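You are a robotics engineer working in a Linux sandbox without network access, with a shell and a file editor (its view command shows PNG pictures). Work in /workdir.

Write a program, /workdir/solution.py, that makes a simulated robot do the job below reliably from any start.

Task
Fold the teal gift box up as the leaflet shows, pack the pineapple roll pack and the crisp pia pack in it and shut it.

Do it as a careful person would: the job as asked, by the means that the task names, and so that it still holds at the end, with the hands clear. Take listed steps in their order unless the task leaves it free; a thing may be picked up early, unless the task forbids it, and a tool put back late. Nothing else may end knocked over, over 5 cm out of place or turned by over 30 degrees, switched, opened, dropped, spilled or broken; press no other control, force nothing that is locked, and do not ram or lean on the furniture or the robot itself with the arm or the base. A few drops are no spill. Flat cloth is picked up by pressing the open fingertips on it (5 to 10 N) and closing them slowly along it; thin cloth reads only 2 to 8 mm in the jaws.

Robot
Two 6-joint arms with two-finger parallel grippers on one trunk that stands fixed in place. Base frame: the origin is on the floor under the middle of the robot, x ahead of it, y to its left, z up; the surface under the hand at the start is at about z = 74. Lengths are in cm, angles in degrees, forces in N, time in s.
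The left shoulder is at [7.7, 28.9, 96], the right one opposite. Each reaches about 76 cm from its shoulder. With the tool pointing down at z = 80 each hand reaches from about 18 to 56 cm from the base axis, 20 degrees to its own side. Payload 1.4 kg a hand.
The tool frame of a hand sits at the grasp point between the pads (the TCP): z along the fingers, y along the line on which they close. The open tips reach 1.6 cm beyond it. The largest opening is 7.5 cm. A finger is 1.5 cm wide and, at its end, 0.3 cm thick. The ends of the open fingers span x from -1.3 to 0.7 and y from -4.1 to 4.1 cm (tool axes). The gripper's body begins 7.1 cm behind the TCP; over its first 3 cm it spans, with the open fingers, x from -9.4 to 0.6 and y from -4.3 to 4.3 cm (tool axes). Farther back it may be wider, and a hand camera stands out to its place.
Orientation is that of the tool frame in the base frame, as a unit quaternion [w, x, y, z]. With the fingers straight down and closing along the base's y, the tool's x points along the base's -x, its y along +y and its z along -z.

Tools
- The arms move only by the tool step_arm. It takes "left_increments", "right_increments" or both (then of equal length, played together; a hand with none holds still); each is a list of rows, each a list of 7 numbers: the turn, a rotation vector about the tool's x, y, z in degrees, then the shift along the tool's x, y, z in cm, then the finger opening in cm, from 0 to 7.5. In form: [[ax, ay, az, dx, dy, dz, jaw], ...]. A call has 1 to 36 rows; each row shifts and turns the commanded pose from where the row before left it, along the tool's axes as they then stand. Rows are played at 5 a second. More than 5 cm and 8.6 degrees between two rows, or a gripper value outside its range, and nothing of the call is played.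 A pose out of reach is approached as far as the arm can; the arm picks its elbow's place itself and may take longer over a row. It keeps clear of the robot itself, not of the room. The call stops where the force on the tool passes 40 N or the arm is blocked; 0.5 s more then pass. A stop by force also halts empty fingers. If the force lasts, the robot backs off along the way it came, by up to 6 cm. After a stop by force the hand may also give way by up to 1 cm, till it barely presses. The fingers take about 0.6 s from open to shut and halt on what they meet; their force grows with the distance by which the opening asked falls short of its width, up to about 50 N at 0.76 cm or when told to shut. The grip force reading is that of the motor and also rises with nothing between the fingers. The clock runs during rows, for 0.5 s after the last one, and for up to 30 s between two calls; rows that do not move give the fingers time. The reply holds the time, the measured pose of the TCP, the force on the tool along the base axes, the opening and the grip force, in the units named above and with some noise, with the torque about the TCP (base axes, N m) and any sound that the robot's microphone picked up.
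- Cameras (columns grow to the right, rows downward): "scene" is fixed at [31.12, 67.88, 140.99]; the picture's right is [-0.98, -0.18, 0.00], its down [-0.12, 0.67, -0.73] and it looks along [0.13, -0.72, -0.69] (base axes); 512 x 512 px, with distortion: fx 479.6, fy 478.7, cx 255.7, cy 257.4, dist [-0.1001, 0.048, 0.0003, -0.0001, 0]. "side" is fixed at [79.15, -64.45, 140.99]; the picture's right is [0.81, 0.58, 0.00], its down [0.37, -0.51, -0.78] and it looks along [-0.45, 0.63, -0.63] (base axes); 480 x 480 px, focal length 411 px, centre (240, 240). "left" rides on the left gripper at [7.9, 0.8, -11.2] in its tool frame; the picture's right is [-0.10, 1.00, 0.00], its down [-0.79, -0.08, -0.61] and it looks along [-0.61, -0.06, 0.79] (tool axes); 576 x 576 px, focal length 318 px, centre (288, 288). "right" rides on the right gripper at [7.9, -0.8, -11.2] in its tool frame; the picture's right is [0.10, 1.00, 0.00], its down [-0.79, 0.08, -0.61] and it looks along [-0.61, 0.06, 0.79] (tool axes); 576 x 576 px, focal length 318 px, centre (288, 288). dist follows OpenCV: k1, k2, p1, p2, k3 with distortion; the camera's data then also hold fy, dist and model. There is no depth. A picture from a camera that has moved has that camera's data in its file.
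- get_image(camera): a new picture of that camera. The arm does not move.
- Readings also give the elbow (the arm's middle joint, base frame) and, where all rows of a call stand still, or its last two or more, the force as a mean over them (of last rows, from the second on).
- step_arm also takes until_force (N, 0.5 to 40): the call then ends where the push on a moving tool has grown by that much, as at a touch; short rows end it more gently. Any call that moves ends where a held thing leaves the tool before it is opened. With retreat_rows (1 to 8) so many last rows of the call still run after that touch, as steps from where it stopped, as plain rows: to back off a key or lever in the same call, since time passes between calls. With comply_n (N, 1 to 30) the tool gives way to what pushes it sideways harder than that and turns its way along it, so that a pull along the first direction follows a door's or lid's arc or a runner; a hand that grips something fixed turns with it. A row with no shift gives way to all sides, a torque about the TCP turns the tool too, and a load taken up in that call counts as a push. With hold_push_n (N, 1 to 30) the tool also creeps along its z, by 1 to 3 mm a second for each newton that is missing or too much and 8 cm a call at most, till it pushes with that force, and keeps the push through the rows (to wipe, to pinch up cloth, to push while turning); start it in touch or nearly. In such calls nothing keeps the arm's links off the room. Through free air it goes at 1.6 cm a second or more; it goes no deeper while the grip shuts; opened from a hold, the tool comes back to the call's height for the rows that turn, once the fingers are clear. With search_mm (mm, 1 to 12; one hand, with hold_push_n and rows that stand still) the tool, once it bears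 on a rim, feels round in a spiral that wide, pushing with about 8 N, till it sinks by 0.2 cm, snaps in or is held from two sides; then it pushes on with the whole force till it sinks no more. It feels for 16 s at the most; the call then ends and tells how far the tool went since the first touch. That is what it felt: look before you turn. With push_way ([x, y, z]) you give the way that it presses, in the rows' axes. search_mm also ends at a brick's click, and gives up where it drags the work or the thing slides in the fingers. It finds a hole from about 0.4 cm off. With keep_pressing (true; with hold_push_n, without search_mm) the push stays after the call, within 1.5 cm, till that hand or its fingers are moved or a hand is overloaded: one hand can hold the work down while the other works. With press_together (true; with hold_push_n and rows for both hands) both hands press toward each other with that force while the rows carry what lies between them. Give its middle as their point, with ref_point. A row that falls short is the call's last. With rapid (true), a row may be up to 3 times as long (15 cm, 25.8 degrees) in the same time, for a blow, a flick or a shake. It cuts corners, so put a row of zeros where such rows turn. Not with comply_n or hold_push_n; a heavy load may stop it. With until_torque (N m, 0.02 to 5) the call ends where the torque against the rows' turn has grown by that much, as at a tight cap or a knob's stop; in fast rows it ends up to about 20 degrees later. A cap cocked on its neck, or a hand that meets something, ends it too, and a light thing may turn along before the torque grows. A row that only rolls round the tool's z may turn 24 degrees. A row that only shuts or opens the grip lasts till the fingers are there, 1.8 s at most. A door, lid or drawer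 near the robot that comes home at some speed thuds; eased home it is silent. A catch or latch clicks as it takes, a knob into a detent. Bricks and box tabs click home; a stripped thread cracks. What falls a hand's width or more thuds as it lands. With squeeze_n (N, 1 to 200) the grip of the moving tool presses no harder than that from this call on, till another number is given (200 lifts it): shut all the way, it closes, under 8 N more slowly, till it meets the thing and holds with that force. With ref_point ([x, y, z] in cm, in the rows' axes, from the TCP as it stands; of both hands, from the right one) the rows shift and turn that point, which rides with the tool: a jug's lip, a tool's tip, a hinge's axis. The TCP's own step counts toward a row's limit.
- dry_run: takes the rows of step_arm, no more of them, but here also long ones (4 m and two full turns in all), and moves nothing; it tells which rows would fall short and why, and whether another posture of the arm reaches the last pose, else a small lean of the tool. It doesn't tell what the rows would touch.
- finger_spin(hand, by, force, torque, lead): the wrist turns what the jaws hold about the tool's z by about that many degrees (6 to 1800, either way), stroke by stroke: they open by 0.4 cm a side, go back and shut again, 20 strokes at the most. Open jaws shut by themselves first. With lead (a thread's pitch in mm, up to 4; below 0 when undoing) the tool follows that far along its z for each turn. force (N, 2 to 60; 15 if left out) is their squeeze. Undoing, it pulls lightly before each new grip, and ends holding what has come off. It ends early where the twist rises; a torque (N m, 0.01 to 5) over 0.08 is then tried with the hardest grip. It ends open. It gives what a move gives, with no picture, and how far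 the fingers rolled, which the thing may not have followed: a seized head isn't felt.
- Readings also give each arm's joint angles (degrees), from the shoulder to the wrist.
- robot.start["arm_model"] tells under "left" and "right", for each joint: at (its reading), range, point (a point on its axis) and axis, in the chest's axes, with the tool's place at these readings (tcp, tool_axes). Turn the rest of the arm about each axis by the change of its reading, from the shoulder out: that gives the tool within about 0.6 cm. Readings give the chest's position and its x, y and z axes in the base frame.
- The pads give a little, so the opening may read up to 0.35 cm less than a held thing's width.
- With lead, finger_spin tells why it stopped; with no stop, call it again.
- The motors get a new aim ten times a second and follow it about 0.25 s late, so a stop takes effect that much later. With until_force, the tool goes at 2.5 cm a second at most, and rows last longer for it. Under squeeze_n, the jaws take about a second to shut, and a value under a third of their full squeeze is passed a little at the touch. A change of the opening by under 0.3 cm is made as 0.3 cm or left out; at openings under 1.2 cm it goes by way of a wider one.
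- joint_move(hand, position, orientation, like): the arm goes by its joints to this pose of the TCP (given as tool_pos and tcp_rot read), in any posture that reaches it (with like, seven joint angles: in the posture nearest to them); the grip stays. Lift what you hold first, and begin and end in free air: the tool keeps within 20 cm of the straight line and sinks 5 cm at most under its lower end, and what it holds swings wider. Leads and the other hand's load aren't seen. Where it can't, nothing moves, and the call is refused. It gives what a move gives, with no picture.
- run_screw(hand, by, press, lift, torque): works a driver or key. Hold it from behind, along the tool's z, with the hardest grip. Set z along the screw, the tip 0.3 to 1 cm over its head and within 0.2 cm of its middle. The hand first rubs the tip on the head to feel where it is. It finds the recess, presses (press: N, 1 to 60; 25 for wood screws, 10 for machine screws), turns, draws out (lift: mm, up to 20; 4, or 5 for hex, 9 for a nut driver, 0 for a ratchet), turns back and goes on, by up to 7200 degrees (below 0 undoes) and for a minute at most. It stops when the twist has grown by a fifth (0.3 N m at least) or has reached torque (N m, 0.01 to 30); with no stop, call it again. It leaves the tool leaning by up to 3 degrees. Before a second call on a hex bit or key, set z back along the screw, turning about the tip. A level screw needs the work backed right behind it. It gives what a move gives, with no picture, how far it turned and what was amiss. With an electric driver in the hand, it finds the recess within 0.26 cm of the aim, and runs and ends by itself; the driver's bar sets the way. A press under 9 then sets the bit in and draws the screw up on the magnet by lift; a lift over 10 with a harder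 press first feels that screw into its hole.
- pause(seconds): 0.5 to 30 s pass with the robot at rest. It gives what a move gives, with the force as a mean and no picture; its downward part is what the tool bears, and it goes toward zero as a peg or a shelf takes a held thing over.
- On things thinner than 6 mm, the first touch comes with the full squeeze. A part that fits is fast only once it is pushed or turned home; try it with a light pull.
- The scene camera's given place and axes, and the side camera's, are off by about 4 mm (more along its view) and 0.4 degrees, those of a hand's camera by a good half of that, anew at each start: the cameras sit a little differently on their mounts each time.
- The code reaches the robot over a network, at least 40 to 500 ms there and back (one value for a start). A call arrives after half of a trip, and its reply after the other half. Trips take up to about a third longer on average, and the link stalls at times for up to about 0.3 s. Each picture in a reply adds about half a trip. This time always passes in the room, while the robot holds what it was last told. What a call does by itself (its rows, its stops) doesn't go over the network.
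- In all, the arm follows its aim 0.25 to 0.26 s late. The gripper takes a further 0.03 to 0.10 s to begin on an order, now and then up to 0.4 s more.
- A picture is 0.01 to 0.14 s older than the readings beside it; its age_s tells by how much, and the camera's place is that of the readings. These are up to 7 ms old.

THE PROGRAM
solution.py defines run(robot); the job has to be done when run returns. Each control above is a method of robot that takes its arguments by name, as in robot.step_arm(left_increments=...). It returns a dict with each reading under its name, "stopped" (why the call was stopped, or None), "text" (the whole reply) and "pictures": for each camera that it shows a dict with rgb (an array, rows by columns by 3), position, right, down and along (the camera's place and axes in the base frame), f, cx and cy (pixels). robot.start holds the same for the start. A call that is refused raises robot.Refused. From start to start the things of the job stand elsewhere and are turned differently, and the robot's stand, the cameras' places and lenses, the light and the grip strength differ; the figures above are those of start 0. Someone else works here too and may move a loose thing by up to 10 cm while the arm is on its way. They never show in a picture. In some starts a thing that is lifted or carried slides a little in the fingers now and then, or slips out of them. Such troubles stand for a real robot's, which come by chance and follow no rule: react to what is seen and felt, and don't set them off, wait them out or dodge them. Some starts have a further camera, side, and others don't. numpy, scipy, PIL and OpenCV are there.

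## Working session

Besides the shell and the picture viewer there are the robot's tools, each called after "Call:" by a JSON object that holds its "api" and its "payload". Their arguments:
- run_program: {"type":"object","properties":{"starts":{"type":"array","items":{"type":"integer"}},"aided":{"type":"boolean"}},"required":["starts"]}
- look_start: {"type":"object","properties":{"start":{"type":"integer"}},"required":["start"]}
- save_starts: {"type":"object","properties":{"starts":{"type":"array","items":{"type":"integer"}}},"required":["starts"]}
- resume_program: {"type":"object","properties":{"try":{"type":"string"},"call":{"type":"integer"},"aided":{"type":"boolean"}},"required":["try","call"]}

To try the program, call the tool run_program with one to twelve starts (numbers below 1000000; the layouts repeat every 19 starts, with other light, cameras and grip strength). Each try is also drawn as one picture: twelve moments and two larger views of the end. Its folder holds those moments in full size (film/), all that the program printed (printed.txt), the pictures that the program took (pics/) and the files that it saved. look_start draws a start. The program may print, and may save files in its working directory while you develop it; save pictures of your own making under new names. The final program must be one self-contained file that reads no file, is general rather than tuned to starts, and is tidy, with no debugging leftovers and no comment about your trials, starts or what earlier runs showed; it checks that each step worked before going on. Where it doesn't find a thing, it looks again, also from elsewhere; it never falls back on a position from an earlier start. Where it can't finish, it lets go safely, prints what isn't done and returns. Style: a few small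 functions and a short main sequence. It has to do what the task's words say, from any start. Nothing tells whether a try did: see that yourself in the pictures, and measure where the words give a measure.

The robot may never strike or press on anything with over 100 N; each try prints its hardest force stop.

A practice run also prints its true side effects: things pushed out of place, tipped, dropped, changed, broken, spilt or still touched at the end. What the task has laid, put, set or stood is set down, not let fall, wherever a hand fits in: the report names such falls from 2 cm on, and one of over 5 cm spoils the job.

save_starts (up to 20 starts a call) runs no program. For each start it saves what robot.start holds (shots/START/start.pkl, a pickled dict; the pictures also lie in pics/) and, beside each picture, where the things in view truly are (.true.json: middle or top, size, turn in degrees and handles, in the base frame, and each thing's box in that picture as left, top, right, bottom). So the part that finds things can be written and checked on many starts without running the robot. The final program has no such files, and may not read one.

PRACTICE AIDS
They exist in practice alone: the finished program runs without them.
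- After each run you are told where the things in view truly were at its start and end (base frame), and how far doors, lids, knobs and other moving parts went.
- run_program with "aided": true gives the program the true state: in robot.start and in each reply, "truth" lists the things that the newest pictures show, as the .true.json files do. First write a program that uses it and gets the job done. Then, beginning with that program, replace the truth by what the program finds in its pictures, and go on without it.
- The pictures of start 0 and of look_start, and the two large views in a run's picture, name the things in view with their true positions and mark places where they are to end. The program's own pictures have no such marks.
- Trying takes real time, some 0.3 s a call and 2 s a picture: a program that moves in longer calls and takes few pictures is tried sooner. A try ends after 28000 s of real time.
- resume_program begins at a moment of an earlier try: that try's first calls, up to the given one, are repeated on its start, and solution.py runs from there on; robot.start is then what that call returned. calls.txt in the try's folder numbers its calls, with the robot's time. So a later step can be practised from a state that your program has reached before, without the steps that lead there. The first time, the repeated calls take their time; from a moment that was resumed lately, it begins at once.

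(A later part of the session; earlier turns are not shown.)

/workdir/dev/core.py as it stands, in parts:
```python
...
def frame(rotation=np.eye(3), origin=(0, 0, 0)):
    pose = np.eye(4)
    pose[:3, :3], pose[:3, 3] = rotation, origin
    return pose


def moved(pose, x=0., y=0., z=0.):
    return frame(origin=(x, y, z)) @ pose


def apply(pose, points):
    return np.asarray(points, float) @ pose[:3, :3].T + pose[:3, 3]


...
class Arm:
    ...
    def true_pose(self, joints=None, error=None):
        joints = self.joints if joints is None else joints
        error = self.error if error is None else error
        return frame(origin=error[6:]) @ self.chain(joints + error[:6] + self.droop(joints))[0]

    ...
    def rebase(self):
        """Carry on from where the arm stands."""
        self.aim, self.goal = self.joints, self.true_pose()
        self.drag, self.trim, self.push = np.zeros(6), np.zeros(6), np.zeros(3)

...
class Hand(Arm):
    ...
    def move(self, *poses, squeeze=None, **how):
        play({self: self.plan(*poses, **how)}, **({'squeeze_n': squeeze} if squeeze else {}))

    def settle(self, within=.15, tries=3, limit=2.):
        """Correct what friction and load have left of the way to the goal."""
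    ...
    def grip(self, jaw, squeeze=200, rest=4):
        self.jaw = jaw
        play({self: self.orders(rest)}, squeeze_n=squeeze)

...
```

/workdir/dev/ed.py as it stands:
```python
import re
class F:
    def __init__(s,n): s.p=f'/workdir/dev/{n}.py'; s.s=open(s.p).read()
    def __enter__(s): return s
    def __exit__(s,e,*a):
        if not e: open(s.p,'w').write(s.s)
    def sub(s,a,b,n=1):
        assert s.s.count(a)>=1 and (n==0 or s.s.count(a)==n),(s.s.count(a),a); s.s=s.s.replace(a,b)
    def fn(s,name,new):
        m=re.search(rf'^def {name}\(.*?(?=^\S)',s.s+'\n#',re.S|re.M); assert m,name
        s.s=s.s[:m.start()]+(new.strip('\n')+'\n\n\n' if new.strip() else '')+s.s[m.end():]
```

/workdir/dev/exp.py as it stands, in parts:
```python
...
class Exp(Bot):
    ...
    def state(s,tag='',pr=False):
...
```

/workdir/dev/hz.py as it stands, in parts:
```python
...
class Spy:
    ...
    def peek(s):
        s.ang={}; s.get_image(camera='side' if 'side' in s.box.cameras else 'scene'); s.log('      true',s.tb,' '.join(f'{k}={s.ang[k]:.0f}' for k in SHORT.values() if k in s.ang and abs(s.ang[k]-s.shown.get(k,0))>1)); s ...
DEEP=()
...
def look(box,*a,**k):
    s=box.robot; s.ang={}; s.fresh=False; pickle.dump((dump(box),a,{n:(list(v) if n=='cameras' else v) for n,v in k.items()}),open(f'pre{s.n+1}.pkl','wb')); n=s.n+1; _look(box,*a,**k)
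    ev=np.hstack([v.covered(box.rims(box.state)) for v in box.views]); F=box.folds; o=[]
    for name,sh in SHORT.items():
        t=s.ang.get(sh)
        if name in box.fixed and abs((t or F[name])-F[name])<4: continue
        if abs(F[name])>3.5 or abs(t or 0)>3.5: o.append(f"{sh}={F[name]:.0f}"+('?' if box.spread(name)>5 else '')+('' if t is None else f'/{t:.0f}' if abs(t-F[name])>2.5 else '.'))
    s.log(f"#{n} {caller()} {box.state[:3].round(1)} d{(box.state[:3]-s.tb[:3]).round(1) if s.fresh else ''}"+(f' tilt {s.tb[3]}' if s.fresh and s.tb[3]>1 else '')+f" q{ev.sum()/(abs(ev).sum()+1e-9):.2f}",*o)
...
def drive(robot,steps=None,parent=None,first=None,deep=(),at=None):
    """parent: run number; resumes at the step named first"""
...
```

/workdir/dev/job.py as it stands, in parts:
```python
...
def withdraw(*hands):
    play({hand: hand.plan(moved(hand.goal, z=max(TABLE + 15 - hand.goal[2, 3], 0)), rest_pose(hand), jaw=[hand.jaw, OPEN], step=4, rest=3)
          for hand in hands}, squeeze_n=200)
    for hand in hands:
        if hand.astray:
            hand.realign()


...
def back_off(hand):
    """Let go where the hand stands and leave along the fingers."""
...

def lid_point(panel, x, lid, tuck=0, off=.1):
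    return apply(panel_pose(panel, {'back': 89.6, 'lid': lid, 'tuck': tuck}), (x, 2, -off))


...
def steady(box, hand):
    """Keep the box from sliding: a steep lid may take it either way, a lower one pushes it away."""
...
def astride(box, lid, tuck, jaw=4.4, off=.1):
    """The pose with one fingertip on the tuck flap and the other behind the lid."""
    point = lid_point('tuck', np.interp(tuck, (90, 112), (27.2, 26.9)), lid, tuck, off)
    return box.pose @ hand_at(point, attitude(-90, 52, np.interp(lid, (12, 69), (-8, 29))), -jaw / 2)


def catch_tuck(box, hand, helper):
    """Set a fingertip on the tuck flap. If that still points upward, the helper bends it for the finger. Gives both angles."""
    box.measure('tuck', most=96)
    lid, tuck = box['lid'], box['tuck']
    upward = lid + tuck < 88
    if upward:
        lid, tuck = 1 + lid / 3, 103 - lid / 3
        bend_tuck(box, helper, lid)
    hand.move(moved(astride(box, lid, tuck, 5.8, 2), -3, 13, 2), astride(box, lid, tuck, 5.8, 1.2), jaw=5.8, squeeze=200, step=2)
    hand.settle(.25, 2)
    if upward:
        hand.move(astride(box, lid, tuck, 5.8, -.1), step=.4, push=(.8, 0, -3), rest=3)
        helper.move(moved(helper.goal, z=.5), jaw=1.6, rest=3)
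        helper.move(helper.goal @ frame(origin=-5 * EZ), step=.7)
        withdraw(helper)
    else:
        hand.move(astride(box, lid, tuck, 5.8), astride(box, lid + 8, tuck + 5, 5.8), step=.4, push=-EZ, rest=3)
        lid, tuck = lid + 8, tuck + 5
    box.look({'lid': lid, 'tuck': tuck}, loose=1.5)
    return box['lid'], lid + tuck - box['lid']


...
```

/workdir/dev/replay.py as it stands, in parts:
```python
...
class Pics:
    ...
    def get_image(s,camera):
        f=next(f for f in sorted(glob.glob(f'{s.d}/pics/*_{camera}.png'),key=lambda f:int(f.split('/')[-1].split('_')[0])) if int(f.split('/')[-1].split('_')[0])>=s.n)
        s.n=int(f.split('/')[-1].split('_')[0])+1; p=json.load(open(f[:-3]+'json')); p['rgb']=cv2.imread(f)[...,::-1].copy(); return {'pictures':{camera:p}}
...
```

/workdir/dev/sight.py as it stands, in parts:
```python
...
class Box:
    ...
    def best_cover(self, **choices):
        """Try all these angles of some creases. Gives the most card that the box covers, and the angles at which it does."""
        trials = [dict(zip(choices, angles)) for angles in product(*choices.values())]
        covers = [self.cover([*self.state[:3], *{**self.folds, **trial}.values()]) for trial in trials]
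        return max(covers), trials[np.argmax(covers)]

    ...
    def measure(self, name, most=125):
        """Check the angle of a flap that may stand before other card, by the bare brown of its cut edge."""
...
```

View /tmp/a.png

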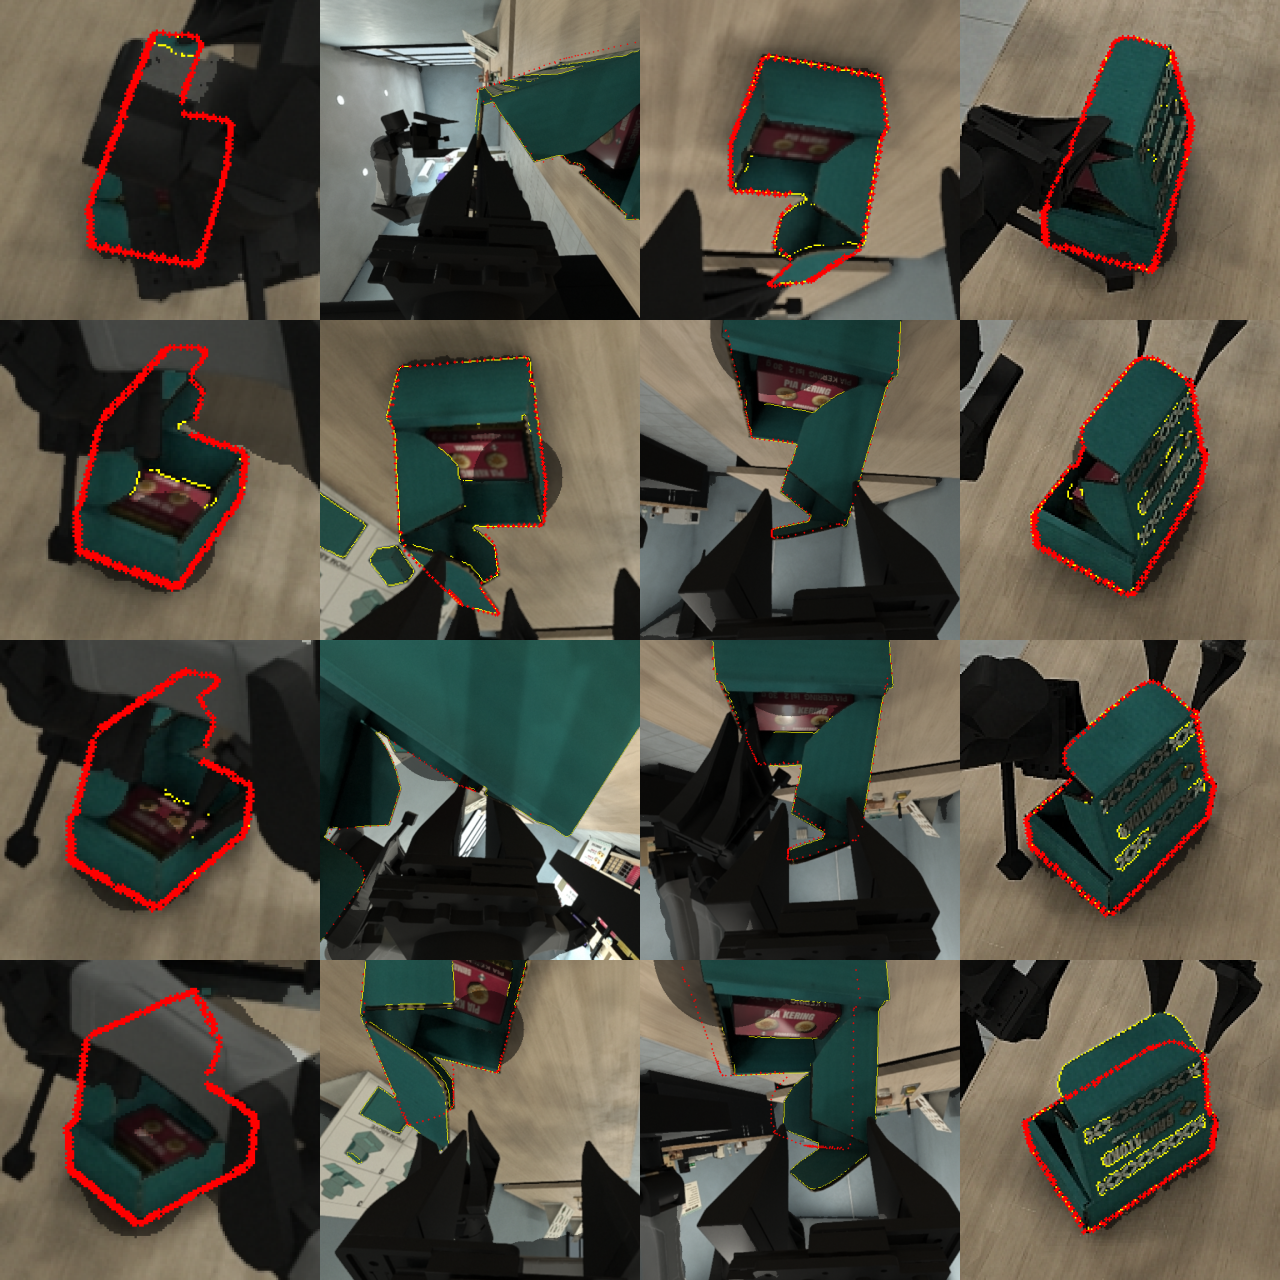

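```bash
cd /workdir; grep "== close_box" runs/156_start146/log.txt; cat > dev/probe.py <<'EOF'
import hz, job
from job import *
def catches(cases):
    def close_box(box,L,R):
        base=L.error.copy(),R.error.copy()
        for dl,dr in cases:
            for H,b,d in (L,base[0],dl),(R,base[1],dr):
                H.error=b-d*np.eye(9)[8]; H.goal=H.true_pose(H.aim)
            box.look(); box.look(box.best_cover(lid=range(0, 97, 6), tuck=range(0, 109, 12))[1]); was=box.state[:3].copy(); f=box['lid'],box['tuck']
            job.catch_tuck(box,L,R)
            print('left',dl,'right',dr,'from',np.round(f),'moved',(box.state[:3]-was).round(1),'lid/tuck',round(box['lid']),round(box['tuck']),'tip',apply(np.linalg.inv(box.pose),L.tip()).round(1))
            L.move(moved(L.goal,z=4),moved(L.goal,y=10,z=5),jaw=OPEN,step=1); withdraw(L)
    return [close_box]
EOF
cat > solution.py <<'EOF'
import sys; sys.path.insert(0,'/workdir/dev')
import hz, probe
def run(robot): hz.drive(robot,probe.catches([(-.4,.4),(.4,-.4),(0,0)]), parent='156', first='close_box')
EOF
```

```text
== close_box after call 606 t=852.3
```

Call:
{"api": "resume_program", "payload": {"try": "156_start146", "call": 606, "aided": true}}

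```text
start 146: the program ran to its end; ended at 993 s after 96 calls; force stops 0; side effects: none; picture: runs/157_start146/film.png
truly, at the start (base frame, cm): teal gift box middle [39.0, 6.1, 74.1], turned -84.0 degrees; pineapple roll pack middle [51.3, 38.8, 74.9], turned 54.0 degrees; teal gift box inside top [39.4, 6.1, 74.3], turned -84.0 degrees; crisp pia pack middle [45.7, -29.1, 74.9], turned -45.0 degrees; teal gift box right front ear middle [31.3, -5.4, 74.1], turned to -0.0 degrees (shut 90.0, open 0.0); teal gift box right wall top middle [40.5, -8.6, 74.1], turned to 0.0 degrees (shut 90.0, open 0.0); teal gift box right inner wall middle [40.9, -11.9, 74.1], turned to 0.0 degrees (shut 90.0, open 0.0); teal gift box right outer wall middle [40.2, -5.2, 74.1], turned to -0.0 degrees (shut 90.0, open 0.0); teal gift box left front ear middle [29.1, 15.8, 74.1], turned to -0.0 degrees (shut 90.0, open 0.0); teal gift box left outer wall middle [37.8, 17.4, 74.1], turned to -0.0 degrees (shut 90.0, open 0.0); teal gift box front wall middle [30.1, 5.2, 74.1], turned to 0.0 degrees (shut 90.0, open 0.0); teal gift box left wall top middle [37.5, 20.8, 74.1], turned to 0.0 degrees (shut 90.0, open 0.0); teal gift box left inner wall middle [37.1, 24.1, 74.1], turned to 0.0 degrees (shut 90.0, open 0.0); teal gift box right back ear middle [48.9, -3.6, 74.1], turned to 0.0 degrees (shut 90.0, open 0.0); teal gift box left back ear middle [46.7, 17.6, 74.1], turned to 0.0 degrees (shut 90.0, open 0.0); teal gift box back wall middle [47.9, 7.0, 74.1], turned to -0.0 degrees (shut 90.0, open 0.0)
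truly, at the end (base frame, cm): teal gift box middle [43.9, -0.4, 74.1], turned -82.0 degrees; pineapple roll pack middle [44.5, -0.2, 75.2], turned 8.0 degrees; teal gift box inside top [44.3, -0.3, 74.3], turned -82.0 degrees; crisp pia pack middle [44.6, -0.8, 77.0], turned 8.0 degrees; teal gift box left lid wing middle [46.4, 7.0, 86.0], turned to 95.9 degrees (shut 90.0, open 0.0); teal gift box right lid wing middle [48.4, -7.0, 86.0], turned to 89.8 degrees (shut 90.0, open 0.0); teal gift box left wall top middle [42.8, 7.6, 80.3], turned to 84.9 degrees (shut 90.0, open 0.0); teal gift box right wall top middle [45.1, -8.3, 80.3], turned to 87.5 degrees (shut 90.0, open 0.0); teal gift box left outer wall middle [42.7, 7.9, 77.2], turned to 89.6 degrees (shut 90.0, open 0.0); teal gift box tuck flap middle [47.1, 0.1, 92.9], turned to 61.0 degrees (shut 90.0, open 0.0); teal gift box right outer wall middle [45.1, -8.6, 77.2], turned to 89.5 degrees (shut 90.0, open 0.0); teal gift box left inner wall middle [42.8, 7.2, 77.3], turned to 94.4 degrees (shut 90.0, open 0.0); teal gift box lid middle [49.6, 0.5, 86.0], turned to 1.6 degrees (shut 90.0, open 0.0); teal gift box front wall middle [38.1, -1.2, 77.2], turned to 89.5 degrees (shut 90.0, open 0.0); teal gift box back wall middle [49.8, 0.5, 77.2], turned to 89.9 degrees (shut 90.0, open 0.0)
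truly, parts that move: teal gift box right front ear turns from 90 (shut) to 0 (open) degrees: -0 at the start, -25.5 to 156.2 on the way, 89.5 at the end; teal gift box right wall top turns from 90 (shut) to 0 (open) degrees: 0 at the start, -0.2 to 99.3 on the way, 87.5 at the end; teal gift box right inner wall turns from 90 (shut) to 0 (open) degrees: 0 at the start, 0 to 104.9 on the way, 91.8 at the end; teal gift box right outer wall turns from 90 (shut) to 0 (open) degrees: -0 at the start, -0.6 to 90.4 on the way, 89.5 at the end; teal gift box left front ear turns from 90 (shut) to 0 (open) degrees: -0 at the start, -23.8 to 157.1 on the way, 89.5 at the end; teal gift box left outer wall turns from 90 (shut) to 0 (open) degrees: -0 at the start, -0.1 to 90.5 on the way, 89.6 at the end; teal gift box front wall turns from 90 (shut) to 0 (open) degrees: 0 at the start, 0 to 146.6 on the way, 89.5 at the end; teal gift box left wall top turns from 90 (shut) to 0 (open) degrees: 0 at the start, 0 to 99.1 on the way, 84.9 at the end
left -0.4 right 0.4 from [-1.  4.] moved [ 1.6 -0.6  0.6] lid/tuck 7 105 tip [ 3.6  2.5 16.4]
left 0.4 right -0.4 from [  4. 107.] moved [ 0.4 -0.1  2.9] lid/tuck 6 102 tip [ 4.  2. 16.]
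left 0 right 0 from [  2. 108.] moved [ 0.5 -0.3  1.5] lid/tuck 5 104 tip [ 4.4  2.2 16.3]
```

```bash
cd /workdir; grep -E "bend_tuck:60|catch_tuck:67[3-5]" runs/157_start146/log.txt | cut -c1-140
```

```text
  624 870.9 catch_tuck>bend_tuck:605 R at [ 2.8 -4.4 16.5] err [-0.3  0.3 -0.4] w 0.22/59.0 F [-4.  1.  4.] gap 1.2
  625 871.9 catch_tuck>bend_tuck:606 R at [ 2.7 -4.6 16.5] err [-0.5  0.2 -0.4] w 0.22/58.9 F [ 1.  2. -0.] gap 1.0
  630 885.0 catch_tuck:673 L at [ 4.8  1.9 17. ] err [-0.4 -0.1  0.6] w 5.82/1.0 F [0. 0. 7.] gap 3.2
  631 886.4 catch_tuck:674 R at [ 3.  -5.  16.2] err [-0.1 -0.2 -1.2] w 1.64/1.1 F [ 1.  0. -4.] gap 1.9
  632 889.0 catch_tuck:675 R at [ 2.  -9.7 17.1] err [-0.1 -0.   0. ] w 1.62/0.1 F [ 1.  1. -2.] gap 0.7
  656 916.8 catch_tuck>bend_tuck:605 R at [ 2.7 -4.5 17.1] err [-0.2  0.3  0.2] w 0.22/59.1 F [-2.  1.  5.] gap 1.7
  657 917.8 catch_tuck>bend_tuck:606 R at [ 2.6 -4.6 17. ] err [-0.2  0.2  0.1] w 0.23/58.6 F [1. 1. 7.] gap 2.6
  662 931.1 catch_tuck:673 L at [ 4.4  2.  16.1] err [-0.5 -0.  -0.3] w 5.81/0.4 F [-1. -1.  4.] gap 2.3
  663 932.5 catch_tuck:674 R at [ 2.7 -4.8 17. ] err [-0.1 -0.  -0.4] w 1.62/0.1 F [ 2. -0. -1.] gap 1.0
  664 935.0 catch_tuck:675 R at [ 1.7 -9.7 16.8] err [-0.1 -0.  -0.3] w 1.64/0.1 F [ 2.  1. -3.] gap 1.0
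  688 963.1 catch_tuck>bend_tuck:605 R at [ 2.8 -4.5 16.7] err [-0.2  0.2 -0.2] w 0.22/59.1 F [-2.  1.  6.] gap 1.2
  689 964.1 catch_tuck>bend_tuck:606 R at [ 2.5 -4.6 16.6] err [-0.4  0.2 -0.3] w 0.23/59.0 F [1. 2. 0.] gap 0.9
  693 976.4 catch_tuck:673 L at [ 4.7  1.9 16.7] err [-0.2 -0.1  0.2] w 5.81/0.5 F [-1.  0.  7.] gap 2.9
  694 977.8 catch_tuck:674 R at [ 2.5 -4.7 16.8] err [-0.4  0.  -0.6] w 1.62/0.0 F [ 0.  0. -1.] gap 1.5
  695 980.3 catch_tuck:675 R at [ 1.7 -9.7 16.6] err [-0.1 -0.1 -0.6] w 1.62/0.1 F [ 2.  0. -3.] gap 1.3
```

```bash
cd /workdir; cat > solution.py <<'EOF'
import sys; sys.path.insert(0,'/workdir/dev')
import hz, job
def run(robot): hz.drive(robot,[job.close_box], parent='156', first='close_box', deep=('catch_tuck:673','catch_tuck:674','catch_tuck:675'))
EOF
dev/py - <<'EOF'
import sys; sys.path.insert(0,'/workdir/dev')
from ed import *
with F('hz') as f:
    f.sub("s.ang={}; s.get_image(camera='side' if 'side' in s.box.cameras else 'scene');", "s.ang={}; [s.get_image(camera=c) for c in s.box.cameras];")
EOF
```

```text
(no output)
```

Call:
{"api": "resume_program", "payload": {"try": "155_start146", "call": 662, "aided": true}}

```text
start 146: the program ran to its end; ended at 1068 s after 103 calls; force stops 0; side effects: none; picture: runs/158_start146/film.png
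truly, at the start (base frame, cm): teal gift box middle [39.0, 6.1, 74.1], turned -84.0 degrees; pineapple roll pack middle [51.3, 38.8, 74.9], turned 54.0 degrees; teal gift box inside top [39.4, 6.1, 74.3], turned -84.0 degrees; crisp pia pack middle [45.7, -29.1, 74.9], turned -45.0 degrees; teal gift box right front ear middle [31.3, -5.4, 74.1], turned to -0.0 degrees (shut 90.0, open 0.0); teal gift box right wall top middle [40.5, -8.6, 74.1], turned to 0.0 degrees (shut 90.0, open 0.0); teal gift box right inner wall middle [40.9, -11.9, 74.1], turned to 0.0 degrees (shut 90.0, open 0.0); teal gift box right outer wall middle [40.2, -5.2, 74.1], turned to -0.0 degrees (shut 90.0, open 0.0); teal gift box left front ear middle [29.1, 15.8, 74.1], turned to -0.0 degrees (shut 90.0, open 0.0); teal gift box left outer wall middle [37.8, 17.4, 74.1], turned to -0.0 degrees (shut 90.0, open 0.0); teal gift box front wall middle [30.1, 5.2, 74.1], turned to 0.0 degrees (shut 90.0, open 0.0); teal gift box left wall top middle [37.5, 20.8, 74.1], turned to 0.0 degrees (shut 90.0, open 0.0); teal gift box left inner wall middle [37.1, 24.1, 74.1], turned to 0.0 degrees (shut 90.0, open 0.0); teal gift box right back ear middle [48.9, -3.6, 74.1], turned to 0.0 degrees (shut 90.0, open 0.0); teal gift box left back ear middle [46.7, 17.6, 74.1], turned to 0.0 degrees (shut 90.0, open 0.0); teal gift box back wall middle [47.9, 7.0, 74.1], turned to -0.0 degrees (shut 90.0, open 0.0)
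truly, at the end (base frame, cm): teal gift box right wall top middle [43.0, -8.7, 80.3], turned to 85.2 degrees (shut 90.0, open 0.0); teal gift box left wall top middle [42.8, 7.3, 80.3], turned to 82.5 degrees (shut 90.0, open 0.0); teal gift box right outer wall middle [43.0, -9.0, 77.2], turned to 89.6 degrees (shut 90.0, open 0.0); teal gift box right inner wall middle [43.0, -8.3, 77.3], turned to 94.1 degrees (shut 90.0, open 0.0); teal gift box right lid wing middle [43.0, -7.7, 77.8], turned to 93.9 degrees (shut 90.0, open 0.0); teal gift box left outer wall middle [42.8, 7.7, 77.2], turned to 89.6 degrees (shut 90.0, open 0.0); teal gift box left inner wall middle [42.8, 7.0, 77.3], turned to 96.7 degrees (shut 90.0, open 0.0); teal gift box lid middle [42.9, -0.7, 80.0], turned to 91.1 degrees (shut 90.0, open 0.0); teal gift box front wall middle [37.0, -0.7, 77.2], turned to 89.2 degrees (shut 90.0, open 0.0); teal gift box back wall middle [48.7, -0.6, 77.2], turned to 91.2 degrees (shut 90.0, open 0.0)
truly, parts that move: teal gift box right front ear turns from 90 (shut) to 0 (open) degrees: -0 at the start, -25.7 to 158.6 on the way, 89.5 at the end; teal gift box right wall top turns from 90 (shut) to 0 (open) degrees: 0 at the start, 0 to 99.3 on the way, 85.2 at the end; teal gift box right inner wall turns from 90 (shut) to 0 (open) degrees: 0 at the start, 0 to 107.7 on the way, 94.1 at the end; teal gift box right outer wall turns from 90 (shut) to 0 (open) degrees: -0 at the start, -3.4 to 90.4 on the way, 89.6 at the end; teal gift box left front ear turns from 90 (shut) to 0 (open) degrees: -0 at the start, -24.4 to 157.6 on the way, 89.5 at the end; teal gift box left outer wall turns from 90 (shut) to 0 (open) degrees: -0 at the start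, -0.1 to 90.4 on the way, 89.6 at the end; teal gift box front wall turns from 90 (shut) to 0 (open) degrees: 0 at the start, 0 to 146.8 on the way, 89.2 at the end; teal gift box left wall top turns from 90 (shut) to 0 (open) degrees: 0 at the start, -0.1 to 98.2 on the way, 82.5 at the end
```

```bash
cd /workdir; sed -E 's/(LT|LI|RT|RI)=\S+ //g' runs/158_start146/log.txt | cut -c1-140 | head -50
```

```text
== close_box after call 606 t=0
#607 close_box>shut_lid:708 [42.1  0.5  1.7] d[ 0.3 -0.3 -0.3] q0.84 LW=96/92 RW=92.
#611 close_box>shut_lid:709 [42.1  0.5  1.7] d[ 0.3 -0.3 -0.3] q0.83 LW=96/92 RW=93.
  615 925.9 bend_tuck>hold_tuck:565 R at [  6.  -10.8  20.9] err [-0.2  0.   0.4] w 3.43/0.0 F [-4.  0. -1.] gap 0.8
  616 926.8 bend_tuck>hold_tuck:566 R at [  6.2 -10.9  20.5] err [ 0.  -0.1  0. ] w 3.43/0.1 F [-1. -0.  1.] gap 1.0
  617 929.0 bend_tuck>hold_tuck:567 R at [ 5.9 -4.7 20.2] err [-0.3  0.1 -0.3] w 3.43/0.0 F [ 6. -1. -1.] gap 1.0
  618 930.0 bend_tuck>hold_tuck:568 R at [ 6.2 -4.8 20.8] err [ 0.  -0.   0.3] w 3.43/0.1 F [-4.  1. -1.] gap 0.4
  619 931.9 hold_tuck>clamp:67 R at [ 6.  -4.9 20.8] err [-0.1 -0.1  0.3] w 0.20/58.8 F [-2. -0.  0.] gap 0.5
  620 933.5 bend_tuck>hold_tuck:570 R at [ 6.1 -4.9 20.7] err [-0.1 -0.1  0.3] w 0.20/59.0 F [-1. -0.  4.] gap 3.0
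#621 bend_tuck>hold_tuck:571 [42.2  0.4  1.8] d[ 0.3 -0.4 -0.2] q0.86 LW=96/92 RW=93. tk=4.
  625 939.5 catch_tuck>bend_tuck:605 R at [ 2.7 -4.4 17. ] err [-0.5  0.3  0.1] w 0.21/58.4 F [-2.  1.  3.] gap 1.7
  626 940.5 catch_tuck>bend_tuck:606 R at [ 2.8 -4.6 17. ] err [-0.3  0.2  0.1] w 0.21/59.3 F [-1.  0.  4.] gap 2.1
  628 949.7 guide_tuck>catch_tuck:670 L at [ 5.1  1.9 17.9] err [ 0.2 -0.1  0.1] w 5.79/0.0 F [-4.  2. -0.] gap 0.5
  629 950.7 guide_tuck>catch_tuck:671 L at [ 4.9  2.  17.7] err [ 0.  -0.  -0.1] w 5.79/0.1 F [ 1. -0.  1.] gap 0.7
  630 952.7 guide_tuck>catch_tuck:673 L at [ 5.3  2.2 16.8] err [0.1 0.2 0.3] w 5.80/0.5 F [-0.  1.  6.] gap 2.9
      true [42.9  0.   4.   3. ] F=90 B=90 LO=90 RO=90 lid=5 LW=92 RW=94 tk=100
  635 954.4 guide_tuck>catch_tuck:674 R at [ 3.1 -5.  16.9] err [ 0.  -0.2 -0.5] w 1.62/0.2 F [ 2.  2. -4.] gap 1.0
      true [43.1  0.3  4.   0. ] 
  640 957.2 guide_tuck>catch_tuck:675 R at [ 1.9 -9.8 17.4] err [-0.2 -0.1  0.3] w 1.62/0.0 F [ 1.  1. -2.] gap 0.4
      true [43.5 -0.4  0.   0. ] LFe=90 RFe=90
  645 963.1 catch_tuck>withdraw:59 R at [ -9.2 -25.2  23.2] err [-0.2 -0.1  0.2] w 7.50/0.0 F [-3.  2. -3.] gap 0.4
#646 guide_tuck>catch_tuck:680 [43.8 -0.8 -0.3] d[ 0.3 -0.4 -0.3] q0.83 lid=6. LW=96/92 RW=93. tk=100.
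  650 966.8 steady>hold_front:626 R at [-7.6 -6.7  7.8] err [-0.5  0.1 -0. ] w 3.60/0.1 F [ 0. -1.  2.] gap 0.7
  651 967.9 steady>hold_front:627 R at [-6.7 -6.9  8. ] err [ 0.4 -0.1  0.2] w 3.60/0.1 F [-3. -0.  2.] gap 0.9
  652 970.1 steady>hold_front:628 R at [-5.6 -1.9  4.9] err [-0.1  0.1  0.4] w 3.60/0.1 F [-1. -3.  1.] gap 0.8
  653 971.0 steady>hold_front:629 R at [-5.4 -2.   4.4] err [ 0.1 -0.  -0.1] w 3.60/0.1 F [-2. -1.  2.] gap 0.6
  654 972.6 steady>hold_front:630 R at [-5.4 -2.   4.5] err [ 0.1  0.  -0. ] w 1.70/0.2 F [-2. -1.  2.] gap 0.6
#655 steady>hold_front:631 [43.9 -0.8 -0.6] d[ 0.3 -0.4 -0.6] q0.90 lid=6. LW=95/92 RW=93. tk=101.
  659 977.1 shut_lid>guide_tuck:692 L at [ 2.4  2.4 14.1] err [ 0.2  0.4 -0.8] w 4.36/1.3 F [ 5. -0.  3.] gap 0.4
  660 978.1 shut_lid>guide_tuck:694 L at [ 2.2  2.3 14.2] err [-0.   0.3 -0.7] w 4.36/1.9 F [ 6. -0.  0.] gap 1.2
  661 979.1 shut_lid>guide_tuck:694 L at [ 2.3  2.1 14.5] err [ 0.   0.1 -0.4] w 4.36/1.6 F [ 1. -0. -3.] gap 1.9
#663 shut_lid>guide_tuck:697 [43.9 -0.9 -1.2] d[ 0.2 -0.4 -1.2] q0.92 lid=12/8 LW=95/92 RW=93. tk=124.
  667 1000.2 shut_lid>guide_tuck:692 L at [ 1.2  2.2 13.3] err [1.5 0.2 0.3] w 4.36/1.8 F [4. 0. 3.] gap 1.9
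  668 1001.3 shut_lid>guide_tuck:694 L at [ 0.4  2.2 13.1] err [0.7 0.2 0.1] w 4.37/2.2 F [ 4. -1.  2.] gap 2.8
  669 1002.5 shut_lid>guide_tuck:694 L at [-0.   2.2 12.9] err [ 0.3  0.2 -0.1] w 4.38/2.3 F [-2.  4.  2.] gap 2.9
#670 shut_lid>guide_tuck:697 [43.7 -0.9 -0.7] d[ 0.2 -0.4 -0.7] q0.90 lid=26/24 LW=95. RW=93. tk=120/125
  674 1008.3 shut_lid>guide_tuck:692 L at [-0.7  2.1 11. ] err [1.4 0.1 0.7] w 4.36/1.1 F [2. 0. 2.] gap 1.5
  675 1009.3 shut_lid>guide_tuck:694 L at [-1.2  2.  10.7] err [0.9 0.  0.3] w 4.37/2.6 F [ 4. -1.  1.] gap 2.8
  676 1010.3 shut_lid>guide_tuck:694 L at [-1.4  2.  10.6] err [0.6 0.  0.2] w 4.38/3.2 F [ 2.  1. -0.] gap 2.1
#677 shut_lid>guide_tuck:697 [43.7 -0.9  0. ] d[ 0.2 -0.4  0. ] q0.87 lid=46/43 LW=95. RW=93. tk=119/128
  681 1013.9 guide_tuck>steady:652 R at [ -5.4 -15.2  11.7] err [ 0.6 -0.2  0.7] w 2.41/0.0 F [-0.  1. -3.] gap 0.5
  682 1017.9 steady>back_up:640 R at [ 8.  -0.8  4. ] err [-0.2  0.4  0.7] w 0.00/44.9 F [-7. -1.  1.] gap 1.2
  683 1020.0 steady>back_up:641 R at [ 6.3 -1.2  3.3] err [-0. -0. -0.] w 0.00/44.8 F [ 8. -0. -1.] gap 0.7
#684 steady>back_up:643 [43.3 -1.1 -0.8] d[ 0.4 -0.4 -0.8] q0.89 lid=46. LW=95. RW=93. tk=119/128
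  688 1025.2 shut_lid>guide_tuck:692 L at [-2.1  2.1  8.4] err [0.8 0.  0.4] w 4.36/1.9 F [-1.  2.  5.] gap 2.0
  689 1026.1 shut_lid>guide_tuck:694 L at [-2.3  2.   8.3] err [ 0.6 -0.   0.3] w 4.37/2.2 F [0. 0. 4.] gap 3.1
  690 1027.1 shut_lid>guide_tuck:694 L at [-2.5  2.   8.2] err [ 0.4 -0.   0.3] w 4.38/2.7 F [ 2. -1.  0.] gap 2.4
#691 shut_lid>guide_tuck:697 [43.1 -0.9 -0.8] d[ 0.3 -0.4 -0.8] q0.91 lid=64. LW=95. RW=93. tk=114?/129
  695 1034.5 close_box>shut_lid:714 L at [-2.9  1.8  8. ] err [ 0.9 -0.2  0.3] w 5.16/2.3 F [-3.  2.  4.] gap 2.8
#696 close_box>shut_lid:715 [43.1 -1.  -0.1] d[ 0.2 -0.3 -1.1] q0.90 lid=71. LW=95. RW=93. tk=93?/110
```

```bash
cd /workdir; cp dev/job.py dev/job_155.py; dev/py - <<'EOF'
import sys; sys.path.insert(0,'/workdir/dev')
from ed import *
with F('job') as f:
    f.sub("""        helper.move(moved(helper.goal, z=.5), jaw=1.6, rest=3)
        helper.move(helper.goal @ frame(origin=-5 * EZ), step=.7)
        withdraw(helper)
""","""        leave_tuck(helper)
""")
    f.sub("""def lid_point(""",'''def leave_tuck(hand):
    """Let the flap find its place, open the fingers evenly about it and draw them out."""
    hand.move(hand.goal, rest=3)
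    hand.rebase()
    hand.grip(1.6)
    hand.move(hand.goal @ frame(origin=-5 * EZ), step=.7)
    withdraw(hand)


def lid_point(''')
EOF
cat > dev/probe.py <<'EOF'
import hz, job
from job import *
def old(h):
    h.move(moved(h.goal, z=.5), jaw=1.6, rest=3)
    h.move(h.goal @ frame(origin=-5 * EZ), step=.7)
    withdraw(h)
V={'old':old,'new':job.leave_tuck}
def catches(cases):
    def close_box(box,L,R):
        base=L.error.copy(),R.error.copy()
        for v,dl,dr,*more in cases:
            job.leave_tuck=V[v]
            for H,b,d in (L,base[0],dl),(R,base[1],dr):
                H.error=b-d*np.eye(9)[8]; H.goal=H.true_pose(H.aim)
            box.look(); box.look(box.best_cover(lid=range(0, 97, 6), tuck=range(0, 109, 12))[1]); was=box.state[:3].copy(); box.measure('tuck',most=96); f=box['lid'],box['tuck']
            got=job.catch_tuck(box,L,R)
            print(v,'left',dl,'right',dr,'from',np.round(f),'moved',(box.state[:3]-was).round(1),'lid/tuck',round(box['lid']),round(box['tuck']),'tip',apply(np.linalg.inv(box.pose),L.tip()).round(1))
            if more:
                steady(box,R); L.move(*[astride(box,*s) for s in np.linspace(got,(more[0],117),5)[1:]],jaw=4.4,push=-3*EZ,step=.4); L.settle(.35,2)
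                back_off(L); back_off(R); box.look({'lid':17,'tuck':65})
            else: L.move(moved(L.goal,z=4),moved(L.goal,y=10,z=5),jaw=OPEN,step=1); withdraw(L)
    return [close_box]
EOF
cat > solution.py <<'EOF'
import sys; sys.path.insert(0,'/workdir/dev')
import hz, probe
def run(robot): hz.drive(robot,probe.catches([('new',0,0,36),('new',0,0),('new',-.4,.4),('new',.4,-.4),('old',0,0),('old',.4,-.4),('old',-.4,.4)]), parent='156', first='close_box')
EOF
```

```text
(no output)
```

Call:
{"api": "resume_program", "payload": {"try": "155_start146", "call": 662, "aided": true}}

```text
start 146: the program ran to its end; ended at 1149 s after 163 calls; force stops 0; side effects: none; picture: runs/159_start146/film.png
truly, at the start (base frame, cm): teal gift box middle [39.0, 6.1, 74.1], turned -84.0 degrees; pineapple roll pack middle [51.3, 38.8, 74.9], turned 54.0 degrees; teal gift box inside top [39.4, 6.1, 74.3], turned -84.0 degrees; crisp pia pack middle [45.7, -29.1, 74.9], turned -45.0 degrees; teal gift box right front ear middle [31.3, -5.4, 74.1], turned to -0.0 degrees (shut 90.0, open 0.0); teal gift box right wall top middle [40.5, -8.6, 74.1], turned to 0.0 degrees (shut 90.0, open 0.0); teal gift box right inner wall middle [40.9, -11.9, 74.1], turned to 0.0 degrees (shut 90.0, open 0.0); teal gift box right outer wall middle [40.2, -5.2, 74.1], turned to -0.0 degrees (shut 90.0, open 0.0); teal gift box left front ear middle [29.1, 15.8, 74.1], turned to -0.0 degrees (shut 90.0, open 0.0); teal gift box left outer wall middle [37.8, 17.4, 74.1], turned to -0.0 degrees (shut 90.0, open 0.0); teal gift box front wall middle [30.1, 5.2, 74.1], turned to 0.0 degrees (shut 90.0, open 0.0); teal gift box left wall top middle [37.5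, 20.8, 74.1], turned to 0.0 degrees (shut 90.0, open 0.0); teal gift box left inner wall middle [37.1, 24.1, 74.1], turned to 0.0 degrees (shut 90.0, open 0.0); teal gift box right back ear middle [48.9, -3.6, 74.1], turned to 0.0 degrees (shut 90.0, open 0.0); teal gift box left back ear middle [46.7, 17.6, 74.1], turned to 0.0 degrees (shut 90.0, open 0.0); teal gift box back wall middle [47.9, 7.0, 74.1], turned to -0.0 degrees (shut 90.0, open 0.0)
truly, at the end (base frame, cm): teal gift box middle [42.0, -24.0, 74.1], turned -147.0 degrees; pineapple roll pack middle [41.9, -23.2, 75.2], turned -57.0 degrees; crisp pia pack middle [42.5, -23.4, 77.0], turned -57.0 degrees; teal gift box tuck flap middle [42.0, -23.9, 91.9], turned to 56.3 degrees (shut 90.0, open 0.0); teal gift box right lid wing middle [37.2, -29.5, 85.2], turned to 93.9 degrees (shut 90.0, open 0.0); teal gift box lid middle [44.3, -27.5, 85.7], turned to 17.0 degrees (shut 90.0, open 0.0); teal gift box right wall top middle [35.3, -28.4, 80.3], turned to 85.2 degrees (shut 90.0, open 0.0); teal gift box left lid wing middle [49.1, -21.8, 85.2], turned to 92.0 degrees (shut 90.0, open 0.0); teal gift box right inner wall middle [35.7, -28.2, 77.3], turned to 94.1 degrees (shut 90.0, open 0.0); teal gift box right outer wall middle [35.1, -28.6, 77.2], turned to 89.6 degrees (shut 90.0, open 0.0); teal gift box front wall middle [38.8, -19.1, 77.2], turned to 89.8 degrees (shut 90.0, open 0.0); teal gift box left wall top middle [48.7, -19.6, 80.3], turned to 82.6 degrees (shut 90.0, open 0.0); teal gift box back wall middle [45.3, -28.9, 77.2], turned to 90.3 degrees (shut 90.0, open 0.0); teal gift box left inner wall middle [48.4, -19.8, 77.3], turned to 96.7 degrees (shut 90.0, open 0.0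); teal gift box left front ear middle [46.9, -16.9, 77.1], turned to 89.5 degrees (shut 90.0, open 0.0); teal gift box left outer wall middle [49.0, -19.4, 77.2], turned to 89.6 degrees (shut 90.0, open 0.0)
truly, parts that move: teal gift box right front ear turns from 90 (shut) to 0 (open) degrees: -0 at the start, -0 to 89.5 on the way, 89.5 at the end; teal gift box right wall top turns from 90 (shut) to 0 (open) degrees: 0 at the start, 0 to 85.2 on the way, 85.2 at the end; teal gift box right inner wall turns from 90 (shut) to 0 (open) degrees: 0 at the start, 0 to 94.1 on the way, 94.1 at the end; teal gift box right outer wall turns from 90 (shut) to 0 (open) degrees: -0 at the start, -0 to 89.6 on the way, 89.6 at the end; teal gift box left front ear turns from 90 (shut) to 0 (open) degrees: -0 at the start, -0 to 89.5 on the way, 89.5 at the end; teal gift box left outer wall turns from 90 (shut) to 0 (open) degrees: -0 at the start, -0 to 89.6 on the way, 89.6 at the end; teal gift box front wall turns from 90 (shut) to 0 (open) degrees: 0 at the start, 0 to 89.8 on the way, 89.8 at the end; teal gift box left wall top turns from 90 (shut) to 0 (open) degrees: 0 at the start, 0 to 82.6 on the way, 82.6 at the end
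new left 0 right 0 from [-1.  4.] moved [ 2.3 -1.7 -2.8] lid/tuck 5 101 tip [ 3.4  4.1 16.2]
new left 0 right 0 from [18. 70.] moved [  1.2  -5.5 -16.8] lid/tuck 13 62 tip [ 0.4  8.5 15.1]
new left -0.4 right 0.4 from [13. 62.] moved [ -3.3 -10.  -21.6] lid/tuck 9 114 tip [ 0.5 13.7 15.4]
new left 0.4 right -0.4 from [11. 59.] moved [ -0.3  -7.1 -16. ] lid/tuck 17 59 tip [-1.1  9.  15.1]
STOP in close_box the right hand cannot reach [ 32. -30.  92.]
```

```bash
cd /workdir; grep -E " R at .* w (0\.2|1\.6)|catch_tuck:682" runs/159_start146/log.txt | grep -v "hold_tuck\|clamp" | sed -E 's/^ +([0-9]+) \S+ \S*(:[0-9]+)? /\1 /' | cut -c1-110
```

```text
625 R at [ 2.5 -4.3 16.9] err [-0.7  0.5  0. ] w 0.21/59.4 F [-3.  1.  4.] gap 1.8
626 R at [ 2.9 -4.7 16.9] err [-0.2  0.1 -0. ] w 0.21/59.5 F [-2.  0.  4.] gap 2.1
629 L at [ 5.2  2.2 16.7] err [-0.   0.2  0.2] w 5.80/0.1 F [-2. -1.  5.] gap 2.8
630 R at [ 3.1 -4.8 16.9] err [-0.1  0.  -0. ] w 0.22/59.1 F [-1.  1.  1.] gap 1.2
631 R at [ 3.3 -4.9 16.9] err [ 0.2 -0.1  0. ] w 1.62/0.2 F [ 1.  1. -2.] gap 0.2
632 R at [ 1.9 -9.7 17.3] err [-0.2 -0.1  0.4] w 1.62/0.0 F [ 2.  1. -3.] gap 0.5
677 R at [ 1.4 -4.5 16.9] err [-0.5  0.3  0. ] w 0.21/58.3 F [-2.  2.  3.] gap 1.7
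678 R at [ 1.6 -4.5 16.8] err [-0.3  0.3 -0. ] w 0.21/58.9 F [-2.  1.  4.] gap 2.1
683 L at [ 3.9  2.1 16.6] err [-0.   0.1  0.2] w 5.85/0.7 F [-0. -0.  7.] gap 3.0
684 R at [ 1.7 -4.7 16.8] err [-0.2  0.1 -0. ] w 0.22/58.6 F [-1.  0.  0.] gap 1.3
685 R at [ 1.9 -4.9 16.7] err [ 0.2 -0.2 -0.1] w 1.62/0.0 F [ 1.  0. -3.] gap 0.3
686 R at [ 0.6 -9.7 16.6] err [-0.2 -0.1 -0.3] w 1.62/0.3 F [ 2.  2. -4.] gap 0.8
710 R at [ 1.7 -4.5 16.9] err [-0.4  0.5  0.1] w 0.21/59.1 F [-1.  1.  2.] gap 1.9
711 R at [ 1.8 -4.6 17. ] err [-0.3  0.3  0.1] w 0.21/58.7 F [-2.  2.  3.] gap 2.3
716 L at [ 4.   1.9 17.7] err [-0.2 -0.1  1.3] w 5.82/0.8 F [-3.  1.  7.] gap 3.8
717 R at [ 2.2 -4.9 16.9] err [-0.  -0.1  0. ] w 0.22/58.5 F [-1. -0.  0.] gap 1.0
718 R at [ 2.3 -5.1 16.3] err [ 0.1 -0.2 -0.6] w 1.64/0.6 F [ 2.  0. -4.] gap 0.8
719 R at [  1.2 -10.   16.8] err [-0.2 -0.2 -0.5] w 1.64/0.8 F [ 2.  1. -4.] gap 1.0
745 R at [ 1.9 -4.2 18. ] err [0.1 0.7 1.1] w 0.22/58.8 F [0. 2. 6.] gap 2.6
746 R at [ 1.9 -4.2 17.8] err [0.  0.8 0.9] w 0.23/58.9 F [-2. -1. 14.] gap 4.2
751 L at [ 4.8  2.1 15.9] err [ 0.4 -0.2 -0.6] w 5.80/0.1 F [0. 2. 3.] gap 2.4
752 R at [ 2.1 -4.8 16.1] err [-0.2  0.2 -0.8] w 0.22/59.1 F [ 2.  2. -0.] gap 0.9
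753 R at [ 2.3 -5.  15.8] err [ 0.  -0.3 -0.3] w 1.62/1.0 F [ 1. -1. -5.] gap 0.5
754 R at [ 3.3 -8.1 16.9] err [ 2.5 -0.  -0.1] w 1.62/0.3 F [ 1.  1. -3.] gap 0.4
```

```bash
cd /workdir; cat >> dev/probe.py <<'EOF'
def slow(h):
    h.move(h.goal, rest=3); h.rebase(); h.grip(1.6); h.robot.peek()
    for d in 1.5,1.5,2: h.move(h.goal @ frame(origin=-d * EZ), step=.7); h.robot.peek()
    withdraw(h)
V['slow']=slow
EOF
cat > solution.py <<'EOF'
import sys; sys.path.insert(0,'/workdir/dev')
import hz, probe
def run(robot): hz.drive(robot,probe.catches([('new',0,0,36),('slow',0,0)]), parent='156', first='close_box')
EOF
```

```text
(no output)
```

Call:
{"api": "resume_program", "payload": {"try": "155_start146", "call": 662, "aided": true}}

```text
start 146: the program ran to its end; ended at 1010 s after 69 calls; force stops 0; side effects: none; picture: runs/160_start146/film.png
truly, at the start (base frame, cm): teal gift box middle [39.0, 6.1, 74.1], turned -84.0 degrees; pineapple roll pack middle [51.3, 38.8, 74.9], turned 54.0 degrees; teal gift box inside top [39.4, 6.1, 74.3], turned -84.0 degrees; crisp pia pack middle [45.7, -29.1, 74.9], turned -45.0 degrees; teal gift box right front ear middle [31.3, -5.4, 74.1], turned to -0.0 degrees (shut 90.0, open 0.0); teal gift box right wall top middle [40.5, -8.6, 74.1], turned to 0.0 degrees (shut 90.0, open 0.0); teal gift box right inner wall middle [40.9, -11.9, 74.1], turned to 0.0 degrees (shut 90.0, open 0.0); teal gift box right outer wall middle [40.2, -5.2, 74.1], turned to -0.0 degrees (shut 90.0, open 0.0); teal gift box left front ear middle [29.1, 15.8, 74.1], turned to -0.0 degrees (shut 90.0, open 0.0); teal gift box left outer wall middle [37.8, 17.4, 74.1], turned to -0.0 degrees (shut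 90.0, open 0.0); teal gift box front wall middle [30.1, 5.2, 74.1], turned to 0.0 degrees (shut 90.0, open 0.0); teal gift box left wall top middle [37.5, 20.8, 74.1], turned to 0.0 degrees (shut 90.0, open 0.0); teal gift box left inner wall middle [37.1, 24.1, 74.1], turned to 0.0 degrees (shut 90.0, open 0.0); teal gift box right back ear middle [48.9, -3.6, 74.1], turned to 0.0 degrees (shut 90.0, open 0.0); teal gift box left back ear middle [46.7, 17.6, 74.1], turned to 0.0 degrees (shut 90.0, open 0.0); teal gift box back wall middle [47.9, 7.0, 74.1], turned to -0.0 degrees (shut 90.0, open 0.0)
truly, at the end (base frame, cm): teal gift box middle [43.1, -0.4, 74.1], turned -88.0 degrees; pineapple roll pack middle [43.7, -0.3, 75.2], turned 2.0 degrees; teal gift box inside top [43.5, -0.4, 74.3], turned -88.0 degrees; crisp pia pack middle [43.6, -0.7, 77.0], turned 2.0 degrees; teal gift box right lid wing middle [45.6, -7.4, 85.4], turned to 93.9 degrees (shut 90.0, open 0.0); teal gift box left lid wing middle [45.0, 6.8, 85.4], turned to 92.3 degrees (shut 90.0, open 0.0); teal gift box right wall top middle [43.4, -8.5, 80.3], turned to 85.2 degrees (shut 90.0, open 0.0); teal gift box left wall top middle [42.8, 7.6, 80.3], turned to 82.5 degrees (shut 90.0, open 0.0); teal gift box tuck flap middle [43.4, -0.4, 91.5], turned to 72.6 degrees (shut 90.0, open 0.0); teal gift box right front ear middle [40.1, -8.6, 77.1], turned to 89.5 degrees (shut 90.0, open 0.0); teal gift box right outer wall middle [43.4, -8.8, 77.2], turned to 89.6 degrees (shut 90.0, open 0.0); teal gift box left outer wall middle [42.8, 7.9, 77.2], turned to 89.6 degrees (shut 90.0, open 0.0); teal gift box left inner wall middle [42.8, 7.2, 77.3], turned to 96.7 degrees (shut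 90.0, open 0.0); teal gift box lid middle [47.5, -0.3, 85.8], turned to 12.9 degrees (shut 90.0, open 0.0); teal gift box front wall middle [37.2, -0.7, 77.2], turned to 89.9 degrees (shut 90.0, open 0.0); teal gift box back wall middle [48.9, -0.2, 77.2], turned to 91.1 degrees (shut 90.0, open 0.0)
truly, parts that move: teal gift box right front ear turns from 90 (shut) to 0 (open) degrees: -0 at the start, -0 to 89.5 on the way, 89.5 at the end; teal gift box right wall top turns from 90 (shut) to 0 (open) degrees: 0 at the start, 0 to 85.2 on the way, 85.2 at the end; teal gift box right inner wall turns from 90 (shut) to 0 (open) degrees: 0 at the start, 0 to 94.1 on the way, 94.1 at the end; teal gift box right outer wall turns from 90 (shut) to 0 (open) degrees: -0 at the start, -0 to 89.6 on the way, 89.6 at the end; teal gift box left front ear turns from 90 (shut) to 0 (open) degrees: -0 at the start, -0 to -0 on the way, -0 at the end; teal gift box left outer wall turns from 90 (shut) to 0 (open) degrees: -0 at the start, -0 to 89.6 on the way, 89.6 at the end; teal gift box front wall turns from 90 (shut) to 0 (open) degrees: 0 at the start, 0 to 89.9 on the way, 89.9 at the end; teal gift box left wall top turns from 90 (shut) to 0 (open) degrees: 0 at the start, 0 to 82.5 on the way, 82.5 at the end
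new left 0 right 0 from [-1.  4.] moved [ 1.1 -1.1 -1. ] lid/tuck 6 102 tip [ 4.2  3.3 16.4]
slow left 0 right 0 from [16. 72.] moved [ 0.1 -0.  -0.1] lid/tuck 20 91 tip [ 0.3  2.  15.8]
```

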